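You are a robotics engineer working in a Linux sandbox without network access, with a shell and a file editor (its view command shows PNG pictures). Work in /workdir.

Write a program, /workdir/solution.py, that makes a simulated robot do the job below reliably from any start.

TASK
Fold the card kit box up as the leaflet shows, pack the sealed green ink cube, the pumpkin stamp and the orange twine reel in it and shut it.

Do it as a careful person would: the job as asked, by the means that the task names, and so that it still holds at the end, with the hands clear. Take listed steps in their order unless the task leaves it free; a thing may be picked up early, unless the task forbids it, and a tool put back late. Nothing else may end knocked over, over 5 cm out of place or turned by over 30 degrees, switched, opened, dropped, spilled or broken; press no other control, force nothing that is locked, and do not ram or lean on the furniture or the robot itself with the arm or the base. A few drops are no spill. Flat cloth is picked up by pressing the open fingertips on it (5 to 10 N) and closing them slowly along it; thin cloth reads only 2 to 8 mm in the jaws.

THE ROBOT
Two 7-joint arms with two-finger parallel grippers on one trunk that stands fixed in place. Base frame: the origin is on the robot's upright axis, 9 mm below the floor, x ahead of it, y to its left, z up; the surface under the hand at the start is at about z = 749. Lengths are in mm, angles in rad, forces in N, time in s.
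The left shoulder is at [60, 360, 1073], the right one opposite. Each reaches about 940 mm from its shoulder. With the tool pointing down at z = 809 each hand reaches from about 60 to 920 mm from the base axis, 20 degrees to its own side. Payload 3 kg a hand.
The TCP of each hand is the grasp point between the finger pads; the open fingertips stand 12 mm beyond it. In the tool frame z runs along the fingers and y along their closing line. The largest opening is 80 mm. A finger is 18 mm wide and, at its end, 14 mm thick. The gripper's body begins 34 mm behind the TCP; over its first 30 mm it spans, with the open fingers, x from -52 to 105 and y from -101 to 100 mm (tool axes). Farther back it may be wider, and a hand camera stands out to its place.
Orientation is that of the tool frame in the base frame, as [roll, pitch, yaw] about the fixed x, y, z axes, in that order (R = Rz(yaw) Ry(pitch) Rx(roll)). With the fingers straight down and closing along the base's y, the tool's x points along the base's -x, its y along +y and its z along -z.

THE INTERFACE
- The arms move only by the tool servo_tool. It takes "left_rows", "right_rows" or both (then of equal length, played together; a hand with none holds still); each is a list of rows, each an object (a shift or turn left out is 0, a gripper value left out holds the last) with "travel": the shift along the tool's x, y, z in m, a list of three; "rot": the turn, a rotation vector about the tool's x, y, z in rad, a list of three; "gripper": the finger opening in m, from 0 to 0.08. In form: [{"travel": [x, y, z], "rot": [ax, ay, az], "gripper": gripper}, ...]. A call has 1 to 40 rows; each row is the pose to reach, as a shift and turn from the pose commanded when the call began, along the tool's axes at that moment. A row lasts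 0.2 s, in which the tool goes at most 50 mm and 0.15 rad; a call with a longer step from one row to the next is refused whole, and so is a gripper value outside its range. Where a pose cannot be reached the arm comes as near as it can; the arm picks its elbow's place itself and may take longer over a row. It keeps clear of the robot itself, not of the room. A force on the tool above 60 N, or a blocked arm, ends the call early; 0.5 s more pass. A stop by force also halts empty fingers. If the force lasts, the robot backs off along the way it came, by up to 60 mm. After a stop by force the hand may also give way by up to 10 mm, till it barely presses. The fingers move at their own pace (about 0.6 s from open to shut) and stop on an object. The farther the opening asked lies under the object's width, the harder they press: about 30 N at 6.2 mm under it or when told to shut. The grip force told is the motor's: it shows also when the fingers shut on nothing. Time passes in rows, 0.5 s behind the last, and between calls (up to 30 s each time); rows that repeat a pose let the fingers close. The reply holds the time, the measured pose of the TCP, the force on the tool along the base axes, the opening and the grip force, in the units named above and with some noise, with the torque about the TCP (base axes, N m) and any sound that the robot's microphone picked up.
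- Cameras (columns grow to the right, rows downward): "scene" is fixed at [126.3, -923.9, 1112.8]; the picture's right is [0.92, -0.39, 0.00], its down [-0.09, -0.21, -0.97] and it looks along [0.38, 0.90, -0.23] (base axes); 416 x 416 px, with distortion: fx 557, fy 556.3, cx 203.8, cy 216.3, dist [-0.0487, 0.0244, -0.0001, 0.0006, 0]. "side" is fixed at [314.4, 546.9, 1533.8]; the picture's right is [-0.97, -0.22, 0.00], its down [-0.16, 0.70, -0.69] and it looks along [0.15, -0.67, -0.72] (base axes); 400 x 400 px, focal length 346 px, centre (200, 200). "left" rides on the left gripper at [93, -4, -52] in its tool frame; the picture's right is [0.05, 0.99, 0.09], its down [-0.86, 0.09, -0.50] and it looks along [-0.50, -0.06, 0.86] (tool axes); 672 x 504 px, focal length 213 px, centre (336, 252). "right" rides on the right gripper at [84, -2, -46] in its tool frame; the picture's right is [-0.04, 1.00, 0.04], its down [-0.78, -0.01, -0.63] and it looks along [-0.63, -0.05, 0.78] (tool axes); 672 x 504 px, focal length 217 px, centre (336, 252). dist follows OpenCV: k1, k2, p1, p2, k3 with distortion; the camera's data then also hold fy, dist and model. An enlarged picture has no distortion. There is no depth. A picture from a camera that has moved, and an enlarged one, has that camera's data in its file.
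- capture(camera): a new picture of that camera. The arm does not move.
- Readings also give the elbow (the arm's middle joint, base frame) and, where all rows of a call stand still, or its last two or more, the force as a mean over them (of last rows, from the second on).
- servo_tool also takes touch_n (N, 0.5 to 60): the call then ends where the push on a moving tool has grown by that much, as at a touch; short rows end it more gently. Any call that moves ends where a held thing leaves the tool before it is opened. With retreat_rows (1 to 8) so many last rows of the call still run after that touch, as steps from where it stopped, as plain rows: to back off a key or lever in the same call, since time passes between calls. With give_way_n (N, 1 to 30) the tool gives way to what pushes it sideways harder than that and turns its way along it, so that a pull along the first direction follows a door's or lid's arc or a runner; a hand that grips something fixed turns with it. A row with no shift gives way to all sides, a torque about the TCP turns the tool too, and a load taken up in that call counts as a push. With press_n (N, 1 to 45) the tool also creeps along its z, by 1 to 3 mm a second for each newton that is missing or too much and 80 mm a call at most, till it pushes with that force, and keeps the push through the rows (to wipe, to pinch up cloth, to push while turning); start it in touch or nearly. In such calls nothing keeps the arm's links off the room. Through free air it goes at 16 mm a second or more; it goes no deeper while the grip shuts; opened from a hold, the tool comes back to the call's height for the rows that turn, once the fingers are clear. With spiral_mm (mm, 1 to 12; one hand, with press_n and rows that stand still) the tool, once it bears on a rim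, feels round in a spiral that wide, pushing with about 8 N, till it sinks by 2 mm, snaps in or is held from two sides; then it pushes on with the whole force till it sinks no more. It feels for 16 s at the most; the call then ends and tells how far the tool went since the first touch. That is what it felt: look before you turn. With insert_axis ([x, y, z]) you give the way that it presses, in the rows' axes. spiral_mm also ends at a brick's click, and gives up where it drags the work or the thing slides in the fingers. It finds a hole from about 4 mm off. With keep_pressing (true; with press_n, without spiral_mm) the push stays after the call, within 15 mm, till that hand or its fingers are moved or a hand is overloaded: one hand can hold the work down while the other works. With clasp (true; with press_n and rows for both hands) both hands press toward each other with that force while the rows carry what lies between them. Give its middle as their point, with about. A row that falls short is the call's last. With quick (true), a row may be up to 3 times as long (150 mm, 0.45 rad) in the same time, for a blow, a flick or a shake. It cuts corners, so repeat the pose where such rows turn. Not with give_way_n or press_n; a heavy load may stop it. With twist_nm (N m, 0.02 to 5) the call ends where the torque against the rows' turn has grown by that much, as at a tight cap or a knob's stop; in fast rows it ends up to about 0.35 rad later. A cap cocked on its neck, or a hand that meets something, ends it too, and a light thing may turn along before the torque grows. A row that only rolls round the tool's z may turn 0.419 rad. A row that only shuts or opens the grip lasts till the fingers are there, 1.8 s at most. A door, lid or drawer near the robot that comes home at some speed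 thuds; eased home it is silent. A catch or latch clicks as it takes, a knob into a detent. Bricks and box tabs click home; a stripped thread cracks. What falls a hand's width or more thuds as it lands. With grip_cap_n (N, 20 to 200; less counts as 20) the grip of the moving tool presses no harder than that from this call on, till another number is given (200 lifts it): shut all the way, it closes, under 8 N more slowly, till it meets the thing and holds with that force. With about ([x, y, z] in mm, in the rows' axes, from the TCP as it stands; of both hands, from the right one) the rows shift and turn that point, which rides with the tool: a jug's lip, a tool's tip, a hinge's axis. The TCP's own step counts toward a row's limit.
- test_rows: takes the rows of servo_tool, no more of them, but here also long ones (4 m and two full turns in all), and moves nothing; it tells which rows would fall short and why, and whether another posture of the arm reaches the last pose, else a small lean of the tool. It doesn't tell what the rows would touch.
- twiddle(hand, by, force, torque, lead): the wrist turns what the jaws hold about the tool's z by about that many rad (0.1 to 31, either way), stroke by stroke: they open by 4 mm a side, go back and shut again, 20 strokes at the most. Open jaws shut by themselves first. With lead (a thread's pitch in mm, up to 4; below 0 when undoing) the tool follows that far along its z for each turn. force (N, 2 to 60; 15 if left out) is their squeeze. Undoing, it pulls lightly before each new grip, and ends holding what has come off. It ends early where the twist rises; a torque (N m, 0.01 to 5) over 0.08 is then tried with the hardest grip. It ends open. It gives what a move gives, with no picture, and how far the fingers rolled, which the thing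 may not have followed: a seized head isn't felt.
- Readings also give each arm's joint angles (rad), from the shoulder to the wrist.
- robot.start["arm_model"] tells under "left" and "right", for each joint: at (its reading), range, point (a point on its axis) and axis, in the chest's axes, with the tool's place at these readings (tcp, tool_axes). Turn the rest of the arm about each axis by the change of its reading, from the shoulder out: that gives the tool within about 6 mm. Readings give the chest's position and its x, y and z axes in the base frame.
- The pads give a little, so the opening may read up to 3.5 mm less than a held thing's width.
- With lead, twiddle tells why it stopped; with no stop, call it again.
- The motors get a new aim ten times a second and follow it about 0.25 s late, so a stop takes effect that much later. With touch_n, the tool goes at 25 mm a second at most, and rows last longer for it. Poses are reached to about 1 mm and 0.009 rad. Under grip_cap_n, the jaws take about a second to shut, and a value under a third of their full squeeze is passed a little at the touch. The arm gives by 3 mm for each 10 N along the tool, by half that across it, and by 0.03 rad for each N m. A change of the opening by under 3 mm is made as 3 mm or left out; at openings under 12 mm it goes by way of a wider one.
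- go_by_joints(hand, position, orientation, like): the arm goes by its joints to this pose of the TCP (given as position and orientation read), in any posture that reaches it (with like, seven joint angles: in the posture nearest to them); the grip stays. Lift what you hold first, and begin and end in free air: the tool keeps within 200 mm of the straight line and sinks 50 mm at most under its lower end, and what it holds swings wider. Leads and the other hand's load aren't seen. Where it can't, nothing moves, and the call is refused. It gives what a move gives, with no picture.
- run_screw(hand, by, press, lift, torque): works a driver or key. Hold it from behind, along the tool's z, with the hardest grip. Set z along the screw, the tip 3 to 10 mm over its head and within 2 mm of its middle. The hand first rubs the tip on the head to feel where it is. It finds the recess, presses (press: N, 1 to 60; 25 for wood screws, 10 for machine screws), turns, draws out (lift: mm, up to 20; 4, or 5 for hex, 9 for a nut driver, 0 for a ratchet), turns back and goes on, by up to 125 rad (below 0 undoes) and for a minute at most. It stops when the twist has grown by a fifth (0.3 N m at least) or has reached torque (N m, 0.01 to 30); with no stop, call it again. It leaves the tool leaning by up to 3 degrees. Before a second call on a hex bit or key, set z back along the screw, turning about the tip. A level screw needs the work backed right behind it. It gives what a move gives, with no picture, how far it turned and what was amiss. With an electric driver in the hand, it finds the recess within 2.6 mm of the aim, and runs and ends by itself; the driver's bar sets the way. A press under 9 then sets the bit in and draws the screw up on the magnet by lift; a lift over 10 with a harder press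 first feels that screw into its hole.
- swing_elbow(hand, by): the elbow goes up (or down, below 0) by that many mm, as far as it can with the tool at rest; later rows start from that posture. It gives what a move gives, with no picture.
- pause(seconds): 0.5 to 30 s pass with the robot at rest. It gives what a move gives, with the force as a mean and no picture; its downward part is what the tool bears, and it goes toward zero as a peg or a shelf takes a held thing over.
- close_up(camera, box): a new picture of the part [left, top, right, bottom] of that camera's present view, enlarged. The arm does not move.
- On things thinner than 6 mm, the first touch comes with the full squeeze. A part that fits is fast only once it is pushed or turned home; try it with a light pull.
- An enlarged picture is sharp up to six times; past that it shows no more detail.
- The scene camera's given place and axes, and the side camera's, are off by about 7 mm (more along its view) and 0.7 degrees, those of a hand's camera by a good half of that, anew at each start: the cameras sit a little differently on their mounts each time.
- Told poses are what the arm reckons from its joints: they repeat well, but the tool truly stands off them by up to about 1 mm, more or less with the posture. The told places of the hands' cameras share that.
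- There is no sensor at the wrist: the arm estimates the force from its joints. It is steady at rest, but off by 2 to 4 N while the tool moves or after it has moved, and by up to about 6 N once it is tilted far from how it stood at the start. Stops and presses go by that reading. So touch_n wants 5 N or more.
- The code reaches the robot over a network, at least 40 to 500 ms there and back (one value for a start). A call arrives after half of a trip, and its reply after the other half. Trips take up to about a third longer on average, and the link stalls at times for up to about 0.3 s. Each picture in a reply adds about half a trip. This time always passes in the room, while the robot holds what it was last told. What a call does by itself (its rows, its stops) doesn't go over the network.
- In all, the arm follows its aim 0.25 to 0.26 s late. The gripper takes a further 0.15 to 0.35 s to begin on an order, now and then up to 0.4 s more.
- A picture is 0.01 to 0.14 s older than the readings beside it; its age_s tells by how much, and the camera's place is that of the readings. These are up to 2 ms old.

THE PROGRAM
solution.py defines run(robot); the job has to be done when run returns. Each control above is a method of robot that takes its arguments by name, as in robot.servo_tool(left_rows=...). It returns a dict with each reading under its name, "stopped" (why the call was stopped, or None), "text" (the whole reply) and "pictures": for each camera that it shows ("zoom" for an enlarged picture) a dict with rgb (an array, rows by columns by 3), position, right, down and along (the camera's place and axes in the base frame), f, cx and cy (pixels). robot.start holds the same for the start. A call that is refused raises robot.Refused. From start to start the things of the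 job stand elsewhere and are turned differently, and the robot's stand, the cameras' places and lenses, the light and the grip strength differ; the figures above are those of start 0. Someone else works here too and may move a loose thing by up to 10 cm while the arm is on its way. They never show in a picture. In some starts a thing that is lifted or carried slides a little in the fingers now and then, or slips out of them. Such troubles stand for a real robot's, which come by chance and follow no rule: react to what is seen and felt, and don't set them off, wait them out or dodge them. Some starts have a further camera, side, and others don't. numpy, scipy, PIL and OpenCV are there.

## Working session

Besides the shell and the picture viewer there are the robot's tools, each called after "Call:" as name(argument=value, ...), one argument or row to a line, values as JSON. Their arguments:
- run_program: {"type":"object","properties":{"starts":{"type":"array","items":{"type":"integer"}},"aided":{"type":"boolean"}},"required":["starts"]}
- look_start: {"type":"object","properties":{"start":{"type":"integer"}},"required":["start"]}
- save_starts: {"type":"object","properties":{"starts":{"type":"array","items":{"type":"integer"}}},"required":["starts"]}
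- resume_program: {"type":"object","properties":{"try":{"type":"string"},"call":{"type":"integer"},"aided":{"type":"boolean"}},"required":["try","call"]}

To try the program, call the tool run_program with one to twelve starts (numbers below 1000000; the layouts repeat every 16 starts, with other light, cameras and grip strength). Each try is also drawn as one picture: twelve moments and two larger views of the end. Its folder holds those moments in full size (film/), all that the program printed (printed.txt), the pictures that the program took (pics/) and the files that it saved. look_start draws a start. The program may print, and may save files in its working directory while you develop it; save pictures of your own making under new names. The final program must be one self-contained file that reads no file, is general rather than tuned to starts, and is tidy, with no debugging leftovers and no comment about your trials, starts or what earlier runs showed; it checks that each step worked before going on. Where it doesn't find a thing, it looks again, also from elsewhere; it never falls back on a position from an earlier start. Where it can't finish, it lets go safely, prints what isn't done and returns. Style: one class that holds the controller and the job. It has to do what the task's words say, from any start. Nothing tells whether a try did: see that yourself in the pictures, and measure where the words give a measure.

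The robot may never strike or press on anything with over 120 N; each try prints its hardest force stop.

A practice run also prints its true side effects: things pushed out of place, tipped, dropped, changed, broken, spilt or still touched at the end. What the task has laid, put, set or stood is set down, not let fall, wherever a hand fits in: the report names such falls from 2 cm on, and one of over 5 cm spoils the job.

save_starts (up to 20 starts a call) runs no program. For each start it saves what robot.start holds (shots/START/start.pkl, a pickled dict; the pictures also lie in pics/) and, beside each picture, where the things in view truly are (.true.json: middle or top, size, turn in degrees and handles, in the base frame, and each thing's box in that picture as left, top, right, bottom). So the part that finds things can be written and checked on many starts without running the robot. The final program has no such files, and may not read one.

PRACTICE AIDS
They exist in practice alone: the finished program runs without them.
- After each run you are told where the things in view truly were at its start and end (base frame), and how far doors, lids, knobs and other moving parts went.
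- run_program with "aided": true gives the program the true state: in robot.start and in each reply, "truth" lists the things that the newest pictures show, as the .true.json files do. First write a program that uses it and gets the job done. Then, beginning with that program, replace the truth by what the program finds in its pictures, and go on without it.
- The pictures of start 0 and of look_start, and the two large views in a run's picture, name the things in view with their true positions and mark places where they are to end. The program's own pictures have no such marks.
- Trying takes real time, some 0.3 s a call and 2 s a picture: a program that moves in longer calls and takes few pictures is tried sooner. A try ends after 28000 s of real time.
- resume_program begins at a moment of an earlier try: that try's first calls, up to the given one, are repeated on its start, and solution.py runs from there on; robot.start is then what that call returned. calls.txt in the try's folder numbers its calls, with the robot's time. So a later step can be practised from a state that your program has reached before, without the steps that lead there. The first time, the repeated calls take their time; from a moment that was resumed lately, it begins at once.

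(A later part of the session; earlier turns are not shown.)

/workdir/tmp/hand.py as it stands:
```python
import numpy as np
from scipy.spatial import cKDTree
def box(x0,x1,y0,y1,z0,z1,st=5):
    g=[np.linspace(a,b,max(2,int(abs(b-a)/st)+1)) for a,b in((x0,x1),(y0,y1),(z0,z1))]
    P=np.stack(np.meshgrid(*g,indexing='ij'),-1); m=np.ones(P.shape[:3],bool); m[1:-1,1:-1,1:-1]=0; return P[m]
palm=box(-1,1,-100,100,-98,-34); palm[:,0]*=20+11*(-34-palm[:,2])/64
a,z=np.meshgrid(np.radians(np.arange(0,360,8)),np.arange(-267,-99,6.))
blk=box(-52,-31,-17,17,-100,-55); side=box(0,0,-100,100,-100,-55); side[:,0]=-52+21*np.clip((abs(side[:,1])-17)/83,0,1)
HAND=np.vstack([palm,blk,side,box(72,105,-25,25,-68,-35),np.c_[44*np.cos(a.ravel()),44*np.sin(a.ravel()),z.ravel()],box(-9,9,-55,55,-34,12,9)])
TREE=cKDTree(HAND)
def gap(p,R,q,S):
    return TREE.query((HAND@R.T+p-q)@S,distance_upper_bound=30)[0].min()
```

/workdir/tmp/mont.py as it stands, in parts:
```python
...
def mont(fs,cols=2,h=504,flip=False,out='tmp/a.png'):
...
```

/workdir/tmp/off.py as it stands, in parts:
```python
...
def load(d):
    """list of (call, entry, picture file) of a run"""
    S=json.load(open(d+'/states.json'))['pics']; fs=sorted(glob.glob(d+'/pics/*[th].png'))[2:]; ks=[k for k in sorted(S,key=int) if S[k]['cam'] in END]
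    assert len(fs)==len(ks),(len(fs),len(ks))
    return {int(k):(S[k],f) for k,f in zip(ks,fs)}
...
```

```bash
cd /workdir && cat src/2vision.py
```

```text
    # ------------------------------------------------------------------ seeing

    def snap(self, hand):
        """A hand camera's view as two colour maps: 'warm' (table 0, card 1) and 'green'."""
        picture = self.robot.capture(camera=hand)['pictures'][hand]
        view = {key: picture[key] for key in ('position', 'f', 'cx', 'cy')}
        view.update(hand=hand, axes=np.c_[picture['right'], picture['down'], picture['along']])
        rgb = cv2.GaussianBlur(picture['rgb'].astype(np.float32), (0, 0), 0.8)
        if hand not in self.white:
            self.white[hand] = self.table_colour(view, rgb)
        red, green, blue = np.log(rgb / self.white[hand] + 4).transpose(2, 0, 1)
        hands = [self.project(view, part) for owner in END for part in self.hand_parts(owner, hand)]
        hidden = cv2.dilate(self.silhouette(hands, red.shape), np.ones((13, 13))) > 0
        shade = cv2.GaussianBlur(np.log(rgb.mean(2) + 8), (0, 0), 0.9)
        maps = dict(warm=2 * (red - blue), green=3 * (green - red),
                    rough=np.hypot(*np.gradient(shade)))
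        view.update({key: np.where(hidden, np.nan, image).astype(np.float32)
                     for key, image in maps.items()})
        return view

    def table_colour(self, view, rgb):
        """The bare table's colour, the least warm of the common ones before the robot."""
        x, y = GRID.transpose(2, 0, 1)
        seen = self.from_above(view, rgb)[(abs(x - 580) < 160) & (abs(y - 120) < 400)]
        seen = seen[np.isfinite(seen).all(1)]
        warmth = np.log((seen[:, 0] + 1) / (seen[:, 2] + 1))
        colour = seen[abs(warmth - np.percentile(warmth, 25)) < 0.05].mean(0)
        return colour / colour.mean()

    def hand_parts(self, hand, seen_by):
        """Convex blocks round the parts of a hand that may hide something."""
        half = self.state[f'{hand}_finger_gap'] / 2
        parts = [prism(rectangle(-22, 22, -102, 102), -100, -34, 8)]
        for k in SIDE:
            tip = prism(rectangle(-9, 9, k * half, k * (half + 15)), -5, 12)
            parts.append(np.vstack([tip, prism(rectangle(-11, 11, k * half, k * (half + 27)),
                                               -34, -22)]))
        if hand != seen_by:
            parts += [prism(rectangle(-52, 50, -50, 50), -300, -55, 4),
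                      prism(rectangle(-33, 33, -102, 102), -100, -50, 4),
                      prism(rectangle(20, 110, -28, 28), -85, -30, 4)]
        position, axes = self.measured(hand)
        return [part @ axes.T + position for part in parts]

    def project(self, view, points, mount=None):
        """Pixels of base-frame points, allowing for the camera's true seat; NaN behind it."""
        mount = self.mount[view['hand']] if mount is None else mount
        local = (points - view['position']) @ view['axes'] - mount[:3]
        local = local - np.cross(np.radians(mount[3:]), local)
        depth = np.where(local[..., 2:] > 10, local[..., 2:], np.nan)
        return local[..., :2] / depth * view['f'] + (view['cx'], view['cy'])

    @staticmethod
    def sample(image, pixels):
        return cv2.remap(image, np.nan_to_num(pixels, nan=-9).astype(np.float32), None,
                         cv2.INTER_LINEAR, borderValue=(np.nan,) * 3)

    def from_above(self, view, image, height=0):
        """An image laid out on GRID, at a height over the table."""
        level = np.full(GRID.shape[:2], self.origin[2] + height)
        return self.sample(image, self.project(view, np.dstack([GRID, level])))

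    def plan_view(self, views, key, height=0):
        """The mean of the views' maps from above; NaN where none of them sees."""
        maps = np.array([self.from_above(view, view[key], height) for view in views])
        count = np.isfinite(maps).sum(0)
        return np.nansum(maps, 0) / np.where(count, count, np.nan)

    @staticmethod
    def hull(pixels):
        """Indices of the projected points that make up their convex outline."""
        ahead = np.flatnonzero(np.isfinite(pixels[:, 0]))
        if len(ahead) < 3:
            return ahead[:0]
        return ahead[cv2.convexHull(pixels[ahead].astype(np.float32), returnPoints=False).ravel()]

    def silhouette(self, solids, size):
        mask = np.zeros(size, np.uint8)
        for pixels in solids:
            corners = pixels[self.hull(pixels)]
            if len(corners):
                cv2.fillConvexPoly(mask, np.round(corners * 8).astype(np.int32), 1, shift=3)
        return mask

    def match(self, solids, likeness, allowed=True):
        """Search the whole table for a flat shape; gives its (x, y, yaw) and a score up to 1."""
        likeness = np.nan_to_num(likeness).astype(np.float32)
        reach = int(np.abs(np.vstack(solids)).max() * 1.15 / CELL) + 6
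        padded = np.pad(likeness, reach)
        found = []
        for yaw in range(-180, 180, 4):
            inside = self.silhouette([(s @ rz(yaw).T)[:, 1::-1] / CELL + reach for s in solids],
                                     (2 * reach + 1,) * 2)
            ring = cv2.dilate(inside, np.ones((11, 11))) - inside
            stencil = (inside / inside.sum() - ring / ring.sum()).astype(np.float32)
            scores = cv2.matchTemplate(padded, stencil, cv2.TM_CCORR) * allowed
            _, score, _, (j, i) = cv2.minMaxLoc(scores)
            found.append((score, (*GRID[i, j], yaw)))
        score, pose = max(found)
        return vec(*pose), score

    def find_edges(self, image, solids, reach):
        """Look across a silhouette's rim for the step from bright to dark in the image.

        Gives the mixes of the solids' points that lie on the rim, the normals there, the
        distances to the step in pixels, and how much of the rim was in view.
        """
        points = np.vstack(solids)
        starts = np.cumsum([0] + [len(pixels) for pixels in solids])
        hulls = [self.hull(pixels) + start for pixels, start in zip(solids, starts)]
        a, b = np.concatenate(hulls), np.concatenate([np.roll(hull, -1) for hull in hulls])
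        length = np.linalg.norm(points[b] - points[a], axis=1)
        run = np.arange(2, length.sum(), 4)
        edge = np.searchsorted(np.cumsum(length), run)
        a, b, share = a[edge], b[edge], ((np.cumsum(length)[edge] - run) / length[edge])[:, None]
        spots = share * points[a] + (1 - share) * points[b]
        normals = (points[b] - points[a])[:, ::-1] * (1, -1) / length[edge, None]
        keep = (abs(spots / image.shape[::-1] - 0.5) < 0.5).all(1)
        if not keep.any():
            return None
        mask = self.silhouette(solids, image.shape).astype(np.float32)
        beyond = spots[keep, None] + normals[keep, None] * vec(1.6, 3, 5)[:, None]
        keep[keep] = self.sample(mask, beyond).max(1) < 0.4
        if not keep.any():
            return None
        offsets = np.arange(-reach - 2, reach + 2.01, 0.25)
        across = self.sample(image, spots[keep, None] + normals[keep, None] * offsets[:, None])
        visible = np.isfinite(across[:, abs(offsets) <= 3]).all(1)
        step, offsets = np.nan_to_num(across[:, :-16] - across[:, 16:]), offsets[8:-8]
        peak = np.argmax(step * (1 - 0.3 * abs(offsets) / reach), 1)
        height = step[np.arange(len(peak)), peak]
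        weight = np.maximum(step - 0.6 * height[:, None], 1e-9)
        weight *= abs(offsets - offsets[peak, None]) < 3
        good = visible & (height > 0.3) & (abs(offsets[peak]) < reach - 0.5)
        keep[keep] = good
        distance = (weight @ offsets / weight.sum(1))[good]
        return (a[keep], b[keep], share[keep]), normals[keep], distance, visible.sum()

    def fit(self, draw, start, spread, views, images, reaches=(16, 12, 8, 5, 4, 4)):
        """Tune the values for which draw(values, view) matches the outlines in the images.

        Gives the values and the share of the visible outline that lies on a true edge.
        """
        values, spread = vec(*start), vec(*spread)
        quality = 0
        for reach in reaches:
            rows, misses, rim = [np.zeros((0, len(values)))], [np.zeros(0)], 0
            for view, image in zip(views, images):
                solids = draw(values, view)
                edges = self.find_edges(image, solids, reach)
                if edges is None:
                    continue
                (a, b, share), normals, distance, visible = edges
                moves = np.array([np.vstack(draw(values + nudge, view)) - np.vstack(solids)
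                                  for nudge in 0.01 * np.eye(len(values))]) / 0.01
                rows.append(((share * moves[:, a] + (1 - share) * moves[:, b]) * normals).sum(2).T)
                misses.append(distance)
                rim += visible
            rows, misses = np.nan_to_num(np.vstack(rows)), np.concatenate(misses)
            change = np.zeros(len(values))
            for scale in (reach, reach / 2, reach / 4):
                weighted = rows.T * 0.3 / (1 + ((misses - rows @ change) / scale) ** 2)
                change = np.linalg.solve(weighted @ rows + np.diag(spread ** -2),
                                         weighted @ misses + (start - values) / spread ** 2)
            values = values + change
            quality = (abs(misses - rows @ change) < 2.5).sum() / max(rim, 20)
        return values, quality

    def box_solids(self, pose=None, folds=None):
        """The panels' points in the base frame, for a pose (x, y, yaw) and fold angles."""
        x, y, yaw = (*self.origin[:2], self.yaw) if pose is None else pose
        folds = {**self.folds, **(folds or {})}
        frames = {None: (rz(yaw), vec(x, y, self.origin[2]))}
        solids = []
        for name, (parent, hinge, (u, v), points) in PANELS.items():
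            axes, shift = frames[parent]
            turned = axes @ (rx(u * folds[name]) if u else ry(v * folds[name]))
            frames[name] = turned, shift + (axes - turned) @ vec(*hinge, CARD / 2)
            solids.append(points @ turned.T + frames[name][1])
        return solids

    def calibrate(self, views):
        """Find the flat blank and, from views all round it, how the cameras truly sit."""
        def draw(values, view):
            mount = values[3:9] if view['hand'] == LEFT else values[9:]
            return [self.project(view, solid, mount) for solid in self.box_solids(values[:3])]

        start = np.r_[self.origin[:2], self.yaw, self.mount[LEFT], self.mount[RIGHT]]
        values, quality = self.fit(draw, start, [20, 20, 5] + [3, 3, 3, 0.4, 0.4, 0.4] * 2, views,
                                   [np.clip(view['warm'], 0, 1) for view in views])
        if quality > 0.7:
            self.origin[:2], self.yaw = values[:2], values[2]
            self.mount = {LEFT: values[3:9], RIGHT: values[9:]}
        return quality

    def overlap(self, views, pose=None, folds=None):
        """How many more card pixels than others the box would cover in the views."""
        solids = self.box_solids(pose, folds)
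        total = 0
        for view in views:
            warm = view['warm'][::2, ::2]
            mask = self.silhouette([self.project(view, solid) / 2 for solid in solids], warm.shape)
            total += np.nansum(np.clip(warm[mask > 0], 0.3, 0.9) - 0.6) / 0.3
        return total

    def locate(self, expected=None, hands=(LEFT, RIGHT)):
        """Look where the box is, and measure the folds for which an expected angle is given."""
        def draw(values, view):
            solids = self.box_solids(values[:3], dict(zip(loose, values[3:])))
            return [self.project(view, solid) for solid in solids]

        def refine(pose, folds):
            values, quality = self.fit(draw, np.r_[pose, [folds[name] for name in loose]],
                                       [15, 15, 5] + [4] * len(loose), views,
                                       [np.clip(view['warm'], 0, 1) for view in views])
            return values[:3], dict(zip(loose, values[3:])), quality

        expected = expected or {}
        self.folds.update(expected)
        loose = [name for name in PANELS
                 if name in expected or self.folds[name] and name not in self.locked]
        views = [self.snap(hand) for hand in hands]
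        for strides in ((), (48, 48, 24, 24, 24, 12, 12, 12, 6, 6)):
            pose = vec(*self.origin[:2], self.yaw)
            for stride in strides:
                steps = (np.argwhere(np.ones((3, 3, 3))) - 1) * stride * (1, 1, 0.3)
                pose = max(pose + steps, key=lambda near: self.overlap(views, near))
            pose, folds, quality = refine(pose, self.folds)
            for name in expected:
                other = max(({**folds, name: angle} for angle in range(0, 111, 10)),
                            key=lambda option: self.overlap(views, pose, option))
                if self.overlap(views, pose, other) > self.overlap(views, pose, folds) + 60:
                    pose, folds, quality = refine(pose, other)
            if quality > 0.65:
                self.origin[:2], self.yaw = pose[:2], wrap(pose[2])
                self.folds.update(folds)
                return
        raise RuntimeError('the box does not look as it should')

    def search_blank(self, views):
        """Look for the flat blank all over the table."""
        likeness = np.clip(1.5 - 2.5 * abs(self.plan_view(views, 'warm') - 1), 0, 1)
        pose, score = self.match([panel[3] for panel in PANELS.values()], likeness)
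        if score > 0.6:
            self.origin[:2], self.yaw = pose[:2], pose[2]
        return score > 0.6

    def search_tray(self, views):
        """Look for the cream tray round the greenest spot, which is the ink cube."""
        green = cv2.blur(np.nan_to_num(self.plan_view(views, 'green', 20)), (7, 7))
        cube = GRID[np.unravel_index(green.argmax(), green.shape)]
        likeness = np.clip(1.6 - 5 * abs(self.plan_view(views, 'warm', 6) - 0.45), 0, 1)
        pose, score = self.match([TRAY], likeness, np.linalg.norm(GRID - cube, axis=2) < 130)
        if score > 0.35:
            self.tray = pose
        return score > 0.35

    def map_table(self, views):
        """Distance maps to the tray, to tall things (leaflet, wall) and to the table's rim."""
        def cover(solids, margin):
            cells = [(solid[:, :2] - GRID[0, 0])[:, ::-1] / CELL for solid in solids]
            return distance(self.silhouette(cells, GRID.shape[:2]) > 0) <= margin

        def distance(taken):
            return cv2.distanceTransform((~taken).astype(np.uint8), cv2.DIST_L2, 5) * CELL

        tray = [TRAY @ rz(self.tray[2]).T + self.tray]
        rough = np.fmax.reduce([self.from_above(view, view['rough']) for view in views]) > 0.024
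        rough &= ~cover(self.box_solids(), 16) & ~cover(tray, 40)
        _, labels, stats, _ = cv2.connectedComponentsWithStats(rough.astype(np.uint8))
        rough &= stats[labels, cv2.CC_STAT_AREA] > 15
        near = GRID[..., 0] < 460
        beyond = np.logical_or.accumulate((rough & near)[::-1])[::-1].astype(np.uint8)
        beyond = cv2.morphologyEx(beyond, cv2.MORPH_CLOSE, np.ones((1, 75))) > 0
        self.clearance = {'tray': distance(cover(tray, 0)), 'tall': distance(rough & ~near),
                          'rim': distance(beyond)}

    def room(self, kind, spots):
        """Clearance at spots on the table that are given as complex numbers x + iy."""
        cells = np.round((np.stack([spots.real, spots.imag], -1) - GRID[0, 0]) / CELL).astype(int)
        cells = np.clip(cells, 0, np.subtract(GRID.shape[:2], 1))
        return self.clearance[kind][cells[..., 0], cells[..., 1]]
```

```bash
cd /workdir && tmp/s 074 17 '^# 5' 46 | grep -vE 'press|releas'; tmp/s 074 26 '^# 5' 62 | grep -vE 'press|releas'
```

```text
== 17
# 5 fold_front() call 122 t214 elbow545
123 stradd l[60 25 85] F[-1 0 -1] g79 |
127 travel H33 r[-25 -134 104] F[2 -1 0] g80 |
128 pry H33 r[-25 -134 74] F[3 -2 1] g60 |
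129 pry H33 r[-26 -134 22] F[2 -1 0] g60 |
130 feel H33 r[-25 -134 15] F[1 -1 7] g60 |
131 pry H33 r[-24 -131 16] F[2 -2 1] g60 |
132 pry H33 r[-25 -126 15] F[ 2 -11 3] g61 |
133 pry H33 r[-25 -126 15] F[ 1 -13 4] g62 |
134 pry H33 r[-25 -113 46] F[-3 -16 8] g62 | wt=13 iw=32
135 pry H34 r[-25 -130 34] F[2 0 0] g60 | wt=-0 iw=11
136 pry H33 r[-26 -133 19] F[1 0 0] g60 |
137 crease H33 r[-25 -131 20] F[2 0 0] g60 |
138 crease H33 r[-25 -119 44] F[3 -5 3] g10 | fw=10 wt=11 iw=49
139 crease H33 r[-25 -123 42] F[-1 -8 2] g2 |
140 crease H34 r[-26 -73 83] F[-1 -4 -9] g2 | Rs=56 Ls=57 Rfe=88 Lfe=88 fw=87 wt=-2 iw=-6 box[470 174 738 2 1]
141 crease H33 r[-25 -81 83] F[2 -2 1] g40 | Rfe=71 Lfe=71 fw=61 wt=2 iw=11
142 crease H33 r[-25 -111 118] F[1 -1 -1] g80 | Rfe=60 Lfe=60 fw=45
143 pull l[48 26 19] F[4 3 34] g56 | Rs=89 Rfe=85 fw=40
~ locate q0.98 err[0 1 0] wt=19/2 iw=0/11
145 roll H35 r[-82 -143 49] F[1 -6 6] g80 | Rfe=83 fw=24 wt=7 iw=30
146 roll H35 r[-83 -70 53] F[4 -3 4] g80 | Rfe=84 Lfe=78 fw=40 wt=13 iw=87
147 roll H35 r[-50 -60 54] F[-3 -4 3] g80 | Ls=86 Lfe=82 fw=44 wt=10 iw=91
148 roll H34 r[-41 -25 42] F[-2 -2 4] g80 | Rfe=89 Lfe=89 fw=86 iw=105
151 hold l[-0 162 81] F[0 0 0] g60 | Rs=62 Ls=63 Rfe=60 Lfe=56 Rbe=52 fw=36 iw=45 box[450 238 737 42 0]
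154 lock H28 r[ 2 -73 52] F[2 -1 0] g80 | Ls=63 Lfe=60 fw=35
155 lock H28 r[ 1 -52 46] F[2 -1 -1] g32 | fw=38
156 lock H28 r[ 5 -57 25] F[ 7 -11 8] g28 | Lfe=54 fw=16 wt=12 iw=62
159 lock r[ 1 -62 22] F[1 -1 3] g28 |
160 lock r[ 1 -62 22] F[2 -2 3] g2 | Ls=55 Lfe=37 fw=9 iw=76 box[513 236 737 2 0]
161 lock r[ 1 -62 14] F[-2 -10 24] g2 | fw=4 wt=1 iw=89 box[513 237 742 2 4]
162 lock r[ 2 -62 15] F[2 -2 4] g2 | wt=4 iw=86
163 lock r[ 2 -63 22] F[2 -1 1] g27 | Lfe=40 fw=9 wt=1 iw=53 box[513 248 737 1 0]
164 lock r[ 2 -62 22] F[1 -1 2] g2 | Ls=52 wt=5 iw=76 box[511 236 737 2 0]
165 lock r[ 2 -62 15] F[-1 -7 22] g2 | fw=2 wt=2 iw=88 box[512 237 739 2 2]
166 lock r[ 3 -62 15] F[2 -2 2] g2 | wt=4 iw=85
167 lock r[ 2 -63 21] F[2 -2 0] g27 | Lfe=42 fw=8 wt=1 iw=53 box[511 248 737 2 0]
168 lock r[ 2 -63 22] F[1 -1 0] g2 | wt=6 iw=76 box[511 236 737 2 0]
== 26
# 5 fold_front() call 178 t340 elbow544
179 stradd l[61 25 84] F[3 -3 0] g80 |
183 travel H33 r[-25 -134 104] F[0 1 0] g80 |
184 pry H34 r[-25 -135 74] F[0 0 1] g60 |
185 pry H35 r[-25 -135 22] F[1 2 0] g60 |
186 feel H34 r[-25 -134 15] F[1 0 8] g60 |
187 pry H34 r[-25 -132 16] F[1 -1 1] g60 |
188 pry H34 r[-24 -126 15] F[0 -6 2] g60 |
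189 pry H34 r[-25 -124 15] F[-2 -11 4] g61 | box[524 178 747 2 0]
190 pry H34 r[-25 -123 15] F[-3 -11 3] g61 |
191 pry H35 r[-25 -106 45] F[0 0 2] g60 | box[524 180 747 1 0]
192 pry H35 r[-25 -131 34] F[-1 1 1] g60 |
193 pry H36 r[-25 -135 22] F[0 1 1] g60 |
194 feel H35 r[-25 -135 15] F[-1 0 8] g60 |
195 pry H35 r[-24 -132 15] F[-1 -1 4] g60 |
196 pry H35 r[-25 -124 15] F[0 -2 3] g60 |
197 pry H35 r[-25 -122 15] F[-2 -11 5] g61 |
198 pry H35 r[-25 -122 15] F[-3 -14 6] g61 |
199 pry H35 r[-25 -104 44] F[2 -1 0] g60 |
200 pry H35 r[-25 -131 35] F[0 2 2] g60 |
201 pry H36 r[-25 -134 23] F[-2 2 0] g60 |
202 feel H35 r[-25 -134 15] F[0 0 7] g60 |
203 pry H35 r[-25 -133 15] F[-1 -1 5] g60 |
204 pry H35 r[-25 -123 15] F[-1 -6 6] g60 |
205 pry H35 r[-25 -122 15] F[-1 -9 5] g61 |
206 pry H35 r[-25 -122 15] F[-2 -13 7] g61 |
207 pry H35 r[-25 -104 44] F[0 1 0] g60 | iw=4
208 pry H35 r[-25 -131 35] F[-1 1 1] g60 |
209 pry H36 r[-25 -132 20] F[-1 2 1] g60 |
210 crease H35 r[-25 -131 20] F[-1 0 1] g60 |
211 crease H35 r[-25 -119 43] F[0 1 -1] g9 |
212 crease H35 r[-25 -121 42] F[0 1 0] g0 |
! fold_front: the front wall is not between the fingers
213 let H35 r[-25 -122 42] F[0 2 0] g17 |
216 let l[56 27 95] F[1 -2 0] g80 r[-24 -122 110] F[-2 1 -1] g17 | box[522 179 748 1 0]
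217 stand l[-8 234 145] F[-1 -2 1] g80 r[ 1 -75 131] F[0 0 0] g79 |
~ locate q1.00 err[0 -0 0]
220 stradd l[61 25 83] F[0 -2 1] g80 |
224 travel H32 r[-25 -135 105] F[-1 0 1] g79 |
225 pry H32 r[-25 -135 75] F[0 1 0] g59 |
226 pry H32 r[-25 -135 22] F[0 2 0] g59 |
227 feel H31 r[-25 -135 15] F[-2 0 7] g59 |
228 pry H32 r[-25 -132 16] F[0 0 1] g59 |
229 pry H31 r[-24 -126 15] F[0 -6 3] g60 |
230 pry H31 r[-25 -124 15] F[-3 -11 2] g61 |
231 pry H31 r[-24 -111 45] F[0 -8 2] g60 | fw=8 wt=17 iw=21 box[521 181 747 1 0]
232 pry H31 r[-25 -131 34] F[1 -1 0] g59 | fw=-0 wt=4 iw=7
233 pry H32 r[-25 -132 20] F[0 -1 1] g59 |
234 crease H32 r[-25 -131 19] F[-1 1 0] g59 |
235 crease H32 r[-25 -120 43] F[0 1 0] g32 | fw=11 wt=22 iw=17
236 crease H32 r[-25 -120 42] F[1 5 1] g2 | fw=13 wt=28 iw=26
237 crease H35 r[-25 -74 83] F[0 -3 -9] g2 | Rs=57 Ls=58 Rfe=86 Lfe=86 fw=84 wt=4 iw=-10 bw=2 box[520 179 750 2 2]
238 crease H30 r[-25 -81 82] F[0 0 0] g40 | Rfe=70 Lfe=71 fw=59 wt=12 iw=1 bw=0 box[519 180 747 1 0]
239 crease H29 r[-25 -111 117] F[1 0 0] g80 | Rfe=60 Lfe=60 fw=44
240 pull l[49 25 19] F[5 -1 33] g55 | Rs=90 Rfe=86 fw=40 box[522 180 747 1 0]
```

```bash
cd /workdir && cat tmp/dry.py tmp/arm.py; tmp/l 074_start28 '^[#!]'; cat src/5pack.py
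```

```text
"""dry run against a fake robot with min-norm IK; vision stubbed.  dry.py [x y [first last]]"""
from off import *
import hand,traceback,arm
Rot=Rotation
class Fake:
    class Refused(Exception): pass
    def __init__(s): s.start=pickle.load(open('/workdir/shots/1/start.pkl','rb')); s.st=dict(s.start); s.t=0; s.n=0; s.M={}
    def rep(s,**k): s.n+=1; return dict(s.st,**{**dict(text='heard: click, click',stopped=None),**k})
    def note(s,kind,val,more=''):
        fs=[f for f in traceback.extract_stack() if f.filename=='<string>' and f.name not in('run','go','move','attempt','shut','fold_front')]; key=(fs[0].name,kind)
        if key not in s.M or val<s.M[key][0]: s.M[key]=(round(val),more,fs[0].lineno)
    def servo_tool(s,**k):
        W=[]; names=[f.name for f in traceback.extract_stack()]
        for h in END:
            R=Rot.from_euler('xyz',s.st[h+'_orientation']); n=len(k.get('left_rows') or k['right_rows'])
            W.append([(s.st[h+'_position']+R.apply(x['travel'])*1000,(R*Rot.from_rotvec(x['rot'])).as_matrix()) for x in k.get(h+'_rows',[dict(travel=[0,0,0],rot=[0,0,0])]*n)])
        for ab in zip(*W):
            for h,w in zip(END,ab):
                if h+'_rows' in k:
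                    q,e=arm.follow(s.job,h,s.st[h+'_joint angles'],*w); s.st[h+'_joint angles']=list(q)
                    if e>.01: s.note('reach',-e*300,h)
            if np.linalg.norm(ab[0][0]-ab[1][0])<330:
                g=hand.gap(*ab[0],*ab[1]); a=arm.gap(s.job,s.st['left_joint angles'],s.st['right_joint angles'])
                if g<6: s.note('hands',g)
                if a[0]<LIM: s.note('arms',a[0],a[1]+'-'+a[2])
            y=arm.frames(s.job,LEFT,s.st['left_joint angles'])[3][1][1]
            if y>640: s.note('elbow',-y)
        for h,w in zip(END,W):
            if h+'_rows' in k:
                r=k[h+'_rows']; s.st[h+'_position']=list(w[-1][0]); s.st[h+'_orientation']=list(Rot.from_matrix(w[-1][1]).as_euler('xyz'))
                P=np.array([[0,0,0]]+[x['travel'] for x in r]); Q=Rot.from_rotvec([[0,0,0]]+[x['rot'] for x in r])
                assert np.linalg.norm(np.diff(P,axis=0),axis=1).max()<=.05 and (Q[:-1].inv()*Q[1:]).magnitude().max()<=.15,'step too long'
                assert all(0<=x.get('gripper',0)<=.08 for x in r); json.dumps(r)
                s.st[h+'_finger_gap']=34
        s.t+=n*.2+.7
        return s.rep(text='as much as was asked',stopped='x') if 'touch_n' in k and 'pick' not in names else s.rep()
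    def go_by_joints(s,hand,position,orientation,like=None):
        json.dumps([position,orientation,like])
        if like is None: s.note('noik',0,hand)
        else: s.st[hand+'_joint angles']=like
        s.st[hand+'_position']=position; s.st[hand+'_orientation']=orientation; s.t+=2; return s.rep()
    def capture(s,camera): return s.rep()
class Dry(KitBoxJob):
    def locate(s,expected=None,*a,**k): s.folds.update(expected or {})
    def calibrate(s,v): return 1
    def work_place(s): return s.goal
    def search_blank(s,v): s.origin[:2]=460,200; s.yaw=10; return True
    def search_tray(s,v): s.tray=vec(489,-88,-98); return True
    def map_table(s,v): s.clearance={k:np.full(GRID.shape[:2],500.) for k in('tray','tall','rim')}
    def search_goods(s,v): return {n:vec(400+80*i,-100,20,*SIZES[n]) for i,n in enumerate(SIZES)}
    def fit_good(s,n,v,*a): return v,1
    def force(s,h):
        f=sys._getframe(1)
        return f.f_locals['away']*20 if f.f_code.co_name=='pry' and 'w' in f.f_locals else vec(0,0,0)
LIM=20
def dry(x=525,y=130,first=0,last=99):
    r=Fake(); r.job=j=Dry(r); j.goal=complex(x,y)
    if first: j.origin[:2]=x,y; j.search_tray(0); j.map_table(0); j.travel(LEFT,at((0,235,150),facing(90))); j.travel(RIGHT,at((0,-75,120),facing(270))); r.M={}
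    for st in j.steps()[first:last+1]: j.attempt(*st[1:])
    print('dry %d,%d: %.0f s, %d calls;'%(x,y,r.t,r.n),'; '.join(f'{k[0]}:{v[2]} {k[1]} {v[0]} {v[1]}' for k,v in r.M.items()))
if __name__=='__main__': dry(*map(int,sys.argv[1:]))
import numpy as np
from scipy.spatial.transform import Rotation
def frames(j,hand,q):
    m=j.arm_model[hand]; turn,shift,L=np.eye(3),np.array(j.state['chest position'],float),[]
    for a,p,t in zip(np.array(m['axis']),np.array(m['point']),np.array(q)-m['at']):
        L.append((turn@a,turn@p+shift)); s=Rotation.from_rotvec(a*t).as_matrix(); turn,shift=turn@s,shift+turn@(p-s@p)
    return L
def balls(j,hand,q):
    L=frames(j,hand,q); a=[x[0] for x in L]; p=[x[1] for x in L]; B=[]; a[4]=a[4]*np.sign(a[4]@(p[3]-p[5])); a[6]=a[6]*np.sign(a[6]@(p[5]-p[6]))
    def cap(n,x,y,r): B.extend((n,z,r) for z in np.linspace(x,y,max(2,int(np.linalg.norm(x-y)/20))))
    cap('upper',p[1],p[2],60); cap('elbow',p[3]-55*a[3],p[3]+55*a[3],60)
    w=p[5]; cap('fore',w+384*a[4],w+200*a[4],58); cap('fore2',w+170*a[4]-SG*60*a[5],w-SG*85*a[5],35); cap('j6',w-SG*80*a[5],w+SG*10*a[5],48)
    cap('j7',p[6]+30*a[6],p[6]+140*a[6],44)
    return B
SG=1
def gap(j,ql,qr):
    A,B=balls(j,'left',ql),balls(j,'right',qr)
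    D=np.linalg.norm(np.array([x[1] for x in A])[:,None]-np.array([x[1] for x in B]),axis=2)-np.array([x[2] for x in A])[:,None]-np.array([x[2] for x in B])
    i,k=np.unravel_index(D.argmin(),D.shape); return round(D.min()),A[i][0],B[k][0]
def follow(j,hand,q,pos,axes):
    lo,hi=np.transpose(j.arm_model[hand]['range']); q=np.array(q,float)
    for _ in range(20):
        t,R,J=j.kinematics(hand,q); e=np.r_[(pos-t)/300,Rotation.from_matrix(axes@R.T).as_rotvec()]
        if np.linalg.norm(e)<2e-3: break
        s=J.T@np.linalg.solve(J@J.T+1e-3*np.eye(6),e); q=np.clip(q+s*min(1,.1/abs(s).max()),lo,hi)
    return q,np.linalg.norm(e)
== 074_start28
# 0 lay_out() call 0 t0 elbow0
# 1 fold_side(-1,) call 68 t122 elbow549
# 2 fold_side(1,) call 88 t151 elbow544
# 3 fold_ears('left',) call 109 t183 elbow544
# 4 fold_ears('right',) call 124 t208 elbow542
# 5 fold_front() call 139 t235 elbow536
! stopped in row 2 (right hand): the held thing left the tool; the commanded pose is now the measured one
! heard: click, click
# 6 tuck_back_ears() call 201 t340 elbow559
# 7 crease_back_wall() call 223 t378 elbow532
# 8 fold_lid_rims() call 250 t420 elbow570
! the left forearm leant on something, up to 28 N
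! stopped in row 4 (left hand): the arm was blocked (forearm on something outside); the commanded pose is now the measured one
! fold_lid_rims: stopped in row 4 (left hand): the arm was blocked (forearm on something outside); the commanded pose is now the measured one
! the left forearm leant on something, up to 13 N
! the left forearm leant on something, up to 13 N
! the left forearm leant on something, up to 72 N
! hardest press of base, trunk or arm so far: 68 N
! stopped in row 4 (left hand): the arm was blocked; the commanded pose is now the measured one
! fold_lid_rims: stopped in row 4 (left hand): the arm was blocked; the commanded pose is now the measured one
# end t445 elbow621
    # ------------------------------------------------------------------ packing

    def goods_likeness(self, view):
        """How much each pixel off the box looks like goods rather than tray or table."""
        box = self.silhouette([self.project(view, solid) for solid in self.box_solids()],
                              view['warm'].shape)
        likeness = np.maximum(np.clip((view['warm'] - 0.45) / 0.45, 0, 1),
                              np.clip(view['green'], 0, 1))
        return np.where(cv2.dilate(box, np.ones((9, 9))), np.float32('nan'), likeness)

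    def fit_good(self, name, start, spread, views):
        """Fit x, y, yaw, length, width and the top's height of one of the goods to the views."""
        def draw(values, view):
            x, y, yaw, length, width, top = values
            solid = prism(unit * (length / 2, width / 2), 4, top)
            return [self.project(view, solid @ rz(yaw).T + (x, y, self.origin[2]))]

        turns = np.arange(0, 360, 20)
        unit = np.c_[cos(turns), sin(turns)] if name == REEL else np.array(rectangle(-1, 1, -1, 1))
        return self.fit(draw, start, spread, views, list(map(self.goods_likeness, views)),
                        (10, 8, 6, 4, 3, 3))

    def search_goods(self, views):
        """The goods that lie outside the box, by name, each as fit_good gives it."""
        for view in views:
            view['goods'] = self.goods_likeness(view)
        goods, warm, green = (np.nan_to_num(self.plan_view(views, key, 27))
                              for key in ('goods', 'warm', 'green'))
        goods *= (self.clearance['tall'] > 12) & (self.clearance['rim'] > 12)
        likely = (cv2.blur(goods, (17, 17)) < 0.65) * (1 - self.clearance['tray'] / 300)
        colours = {CUBE: green > 0.5, STAMP: warm > 2, REEL: (warm > 1.05) & (green < 0.5)}
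        found = {}
        for name in [name for name in colours if name not in self.packed]:
            score = likely * cv2.GaussianBlur(goods * (1 + colours[name]), (0, 0), 1.8)
            length, width, height = SIZES[name]
            while name not in found and score.max() > 0.8:
                spot = GRID[np.unravel_index(score.argmax(), score.shape)]
                score *= np.linalg.norm(GRID - spot, axis=2) > 32
                fits = [self.fit_good(name, vec(*spot, yaw, length, width, height + 4),
                                      (10, 10, 40, 3, 3, 2), views) for yaw in range(0, 180, 30)]
                values, quality = max(fits, key=lambda result: result[1])
                if quality > 0.5:
                    found[name] = values
                    likely = likely * (np.linalg.norm(GRID - values[:2], axis=2) > 32)
        return found

    def find_goods(self, name):
        """Look over the tray, then round it, till the named one of the goods is seen."""
        tray, box = complex(*self.tray[:2]), complex(*self.origin[:2])
        for spot, height in ((tray, 165), ((tray + box) / 2, 200), (tray - 60, 280)):
            views = []
            for azimuth in (270, 180):
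                self.hover(RIGHT, spot, height, azimuth, 80)
                views.append(self.snap(RIGHT))
            goods = self.search_goods(views)
            if name in goods:
                return goods
        raise RuntimeError(f'the {name} was not found')

    def choose_grip(self, name, goods):
        """The hand's turn against a thing and the width to grip, with most room for the fingers."""
        x, y, yaw, length, width, _ = goods[name]
        others = [values for other, values in goods.items() if other != name]
        grips = []
        for turn in range(0, 360, 15 if name == REEL else 90):
            span = length if turn % 180 == 90 else width
            azimuth = 260 + wrap(yaw + turn - 260)
            heading = np.exp(1j * np.radians(azimuth))
            fingers = complex(x, y) + heading * 1j * (span / 2 + 16) * vec(1, -1)
            body = complex(x, y) + heading * np.array([105, 100j, -100j])
            room = min([12, self.room('tall', body).min() - 15]
                       + [abs(fingers - complex(*o[:2])).min() - np.hypot(*o[3:5]) / 2 - 10
                          for o in others])
            if 135 < azimuth < 375:
                grips.append((room - abs(azimuth - 240) / 30 - 2 * span, turn, span))
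        return max(grips)[1:]

    def pick(self, name):
        """Grip one of the goods; gives the fingertips' height over its foot and its span."""
        goods = self.find_goods(name)
        turn, span = self.choose_grip(name, goods)
        values = goods[name]
        self.hover(RIGHT, complex(*values[:2]), 55, 260 + wrap(values[2] + turn - 260), 80)
        values, quality = self.fit_good(name, values, (4, 4, 6, 0.1, 0.1, 0.1), [self.snap(RIGHT)])
        if quality < 0.5:
            raise RuntimeError(f'the {name} is no longer where it was seen')
        x, y, azimuth = values[0], values[1], values[2] + turn
        tips = prism(rectangle(-9, 9, -span / 2 - 23, span / 2 + 23), 0, 0) @ rz(azimuth).T
        tips = (tips + (x, y, 0) - self.tray) @ rz(self.tray[2])
        height = 8 if (abs(tips[:, :2]) < (44, 104)).all() else 13.5
        self.go(RIGHT, self.over(x, y, 38, azimuth, min(span + 18, 80)), rest=2)
        if self.go(RIGHT, self.over(x, y, height, azimuth), speed=25, touch_n=7):
            raise RuntimeError(f'a finger met something beside the {name}')
        self.go(RIGHT, self.shifted(RIGHT, gap=0), rest=3, grip_cap_n=22)
        if not -12 < self.gap(RIGHT) - span < 7:
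            raise RuntimeError(f'the {name} is not squarely between the fingers')
        return height - 4, span

    def pack(self, name):
        """Carry one of the goods low over the wall and set it down on the box's floor."""
        foot, span = self.pick(name)
        width = self.gap(RIGHT)
        u, v, azimuths = PLACES[name]
        azimuth = min(azimuths, key=lambda a: abs(a - self.azimuth(RIGHT)))
        for height in (foot + 50, foot + 62, foot + 70):
            self.go(RIGHT, self.shifted(RIGHT, dz=height + 12 - self.pose(RIGHT)[0][2]), speed=100)
            spot = self.origin + rz(self.yaw) @ (u, v, 0)
            self.hover(RIGHT, complex(*spot[:2]), height, azimuth + self.yaw)
            self.locate()
            if np.linalg.norm(self.pose(RIGHT)[0][:2] - (u, v)) < 6:
                break
        else:
            raise RuntimeError('the box does not stay in its place')
        self.go(RIGHT, at((u, v, foot + CARD + 14), facing(azimuth)), speed=80)
        landed = self.go(RIGHT, at((u, v, foot - 4), facing(azimuth)), speed=20, touch_n=5)
        height = self.pose(RIGHT, measured=True)[0][2] - 12 - foot - CARD
        if not landed or height > 13 or abs(self.gap(RIGHT) - width) > 6:
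            raise RuntimeError(f'the {name} was not set down on the floor of the box')
        self.go(RIGHT, self.shifted(RIGHT, gap=max(width, span) + 12), rest=3)
        self.packed.add(name)
        self.go(RIGHT, self.shifted(RIGHT, dz=35), self.shifted(RIGHT, 0, -15, 60), speed=100)
        self.stand_by()
```

```bash
cd /workdir && ls runs/074_start28 runs/074_start28/film; ls runs/074_start28/pics | tail -8; cat tmp/mont.py; tmp/s 074 28 '^# 8' 12; grep -n -i "elbow" runs/074_start28/calls.txt | tail -3
```

```text
runs/074_start28:
calls.txt
film
film.png
log.txt
pics
printed.txt
solution.py
states.json

runs/074_start28/film:
00_0s.png
01_31s.png
02_56s.png
03_76s.png
04_104s.png
05_134s.png
06_175s.png
07_217s.png
08_267s.png
09_318s.png
10_394s.png
11_445s.png
300_right.json
300_right.png
307_scene.json
307_scene.png
308_left.json
308_left.png
309_right.json
309_right.png
import sys,cv2,numpy as np
def mont(fs,cols=2,h=504,flip=False,out='tmp/a.png'):
    ims=[]
    for f in fs:
        a=cv2.imread(f) if isinstance(f,str) else f
        a=cv2.resize(a,(int(a.shape[1]*h/a.shape[0]),h),interpolation=cv2.INTER_AREA if a.shape[0]>h else cv2.INTER_CUBIC)
        if flip:a=a[::-1,::-1].copy()
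        if isinstance(f,str): cv2.putText(a,f.split('/')[-1][:-4],(3,14),0,0.5,(0,255,255),1)
        ims.append(a)
    w=max(a.shape[1] for a in ims)
    ims=[np.pad(a,((0,0),(0,w-a.shape[1]),(0,0))) for a in ims]
    while len(ims)%cols: ims.append(ims[0]*0)
    cv2.imwrite(out,np.vstack([np.hstack(ims[i:i+cols]) for i in range(0,len(ims),cols)]))
if __name__=='__main__':
    mont(sys.argv[4:],int(sys.argv[1]),int(sys.argv[2]),int(sys.argv[3]))
== 28
# 8 fold_lid_rims() call 250 t420 elbow570
251 fold r[ 0 132 88] F[-1 0 0] g62 | bw=10
252 press r[ 1 132 25] F[1 0 0] g58 | box[524 128 755 0 9]
253 press r[ 0 132 16] F[3 2 24] g58 | lid=1 box[524 129 758 0 11]
254 press r[ 0 132 16] F[1 0 37] g58 |
255 fold l[-0 281 72] F[2 -1 1] g49 |
! the left forearm leant on something, up to 28 N
! stopped in row 4 (left hand): the arm was blocked (forearm on something outside); the commanded pose is now the measured one
! fold_lid_rims: stopped in row 4 (left hand): the arm was blocked (forearm on something outside); the commanded pose is now the m
256 releas r[ 0 131 24] F[0 1 1] g58 | box[523 127 751 0 5]
! the left forearm leant on something, up to 13 N
257 releas l[-0 281 80] F[3 0 -1] g49 |
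! the left forearm leant on something, up to 13 N
```

```bash
cd /workdir && ls shots/12/pics; python3 tmp/mont.py 3 420 0 runs/074_start28/film/11_445s.png runs/074_start28/pics/307_scene.png shots/12/pics/000_left.png
```

```text
000_left.json
000_left.png
000_left.true.json
000_right.json
000_right.png
000_right.true.json
000_scene.json
000_scene.png
000_scene.true.json
000_side.json
000_side.png
000_side.true.json
```

View /workdir/tmp/a.png

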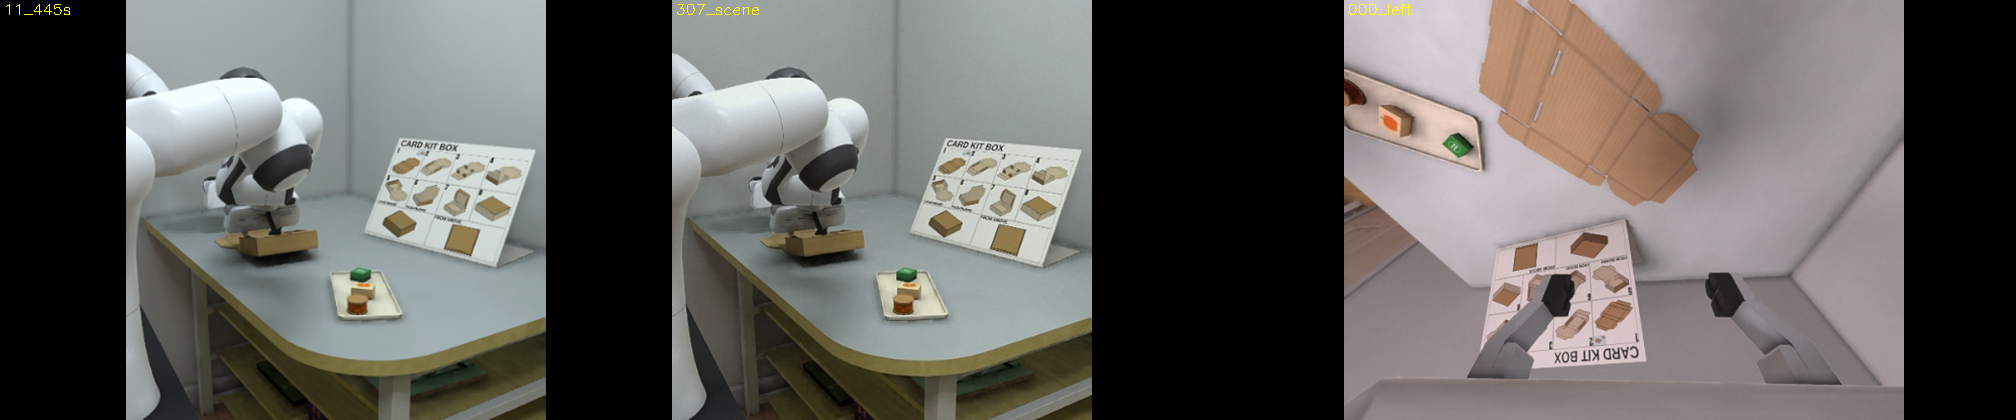

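```bash
cd /workdir && cat > tmp/w.py <<'E'
import json,cv2,numpy as np,sys
sys.path.insert(0,'tmp'); from mont import mont
ims=[]
for s in range(16):
    d=json.load(open(f'shots/{s}/pics/000_left.json')); im=cv2.imread(f'shots/{s}/pics/000_left.png')
    T=json.load(open(f'shots/{s}/pics/000_left.true.json')); T=T if isinstance(T,list) else T.get('things',T)
    z=[t for t in T if t['name']=='card kit box'][0]['foot_top_z'][0]
    X,Y=np.meshgrid(np.arange(1100,100,-4.),np.arange(1100,400,-4.),indexing='ij')
    P=np.dstack([X,Y,X*0+z])-d['position']; L=P@np.c_[d['right'],d['down'],d['along']]
    px=L[...,:2]/np.maximum(L[...,2:],1)*d['f']+(d['cx'],d['cy'])
    a=cv2.remap(im,px.astype(np.float32),None,1); a=np.clip((a.astype(float)-110)*2.2,0,255).astype(np.uint8)
    for y in (600,700,800,900): a[::4,(1100-y)//4]=(0,0,255) if y==700 else (255,0,0)
    a[(1100-300)//4,::4]=(0,255,0)
    cv2.putText(a,str(s),(3,14),0,0.5,(0,255,255),1); ims.append(a)
mont(ims,8,250)
E
python3 tmp/w.py
```

```text
(no output)
```

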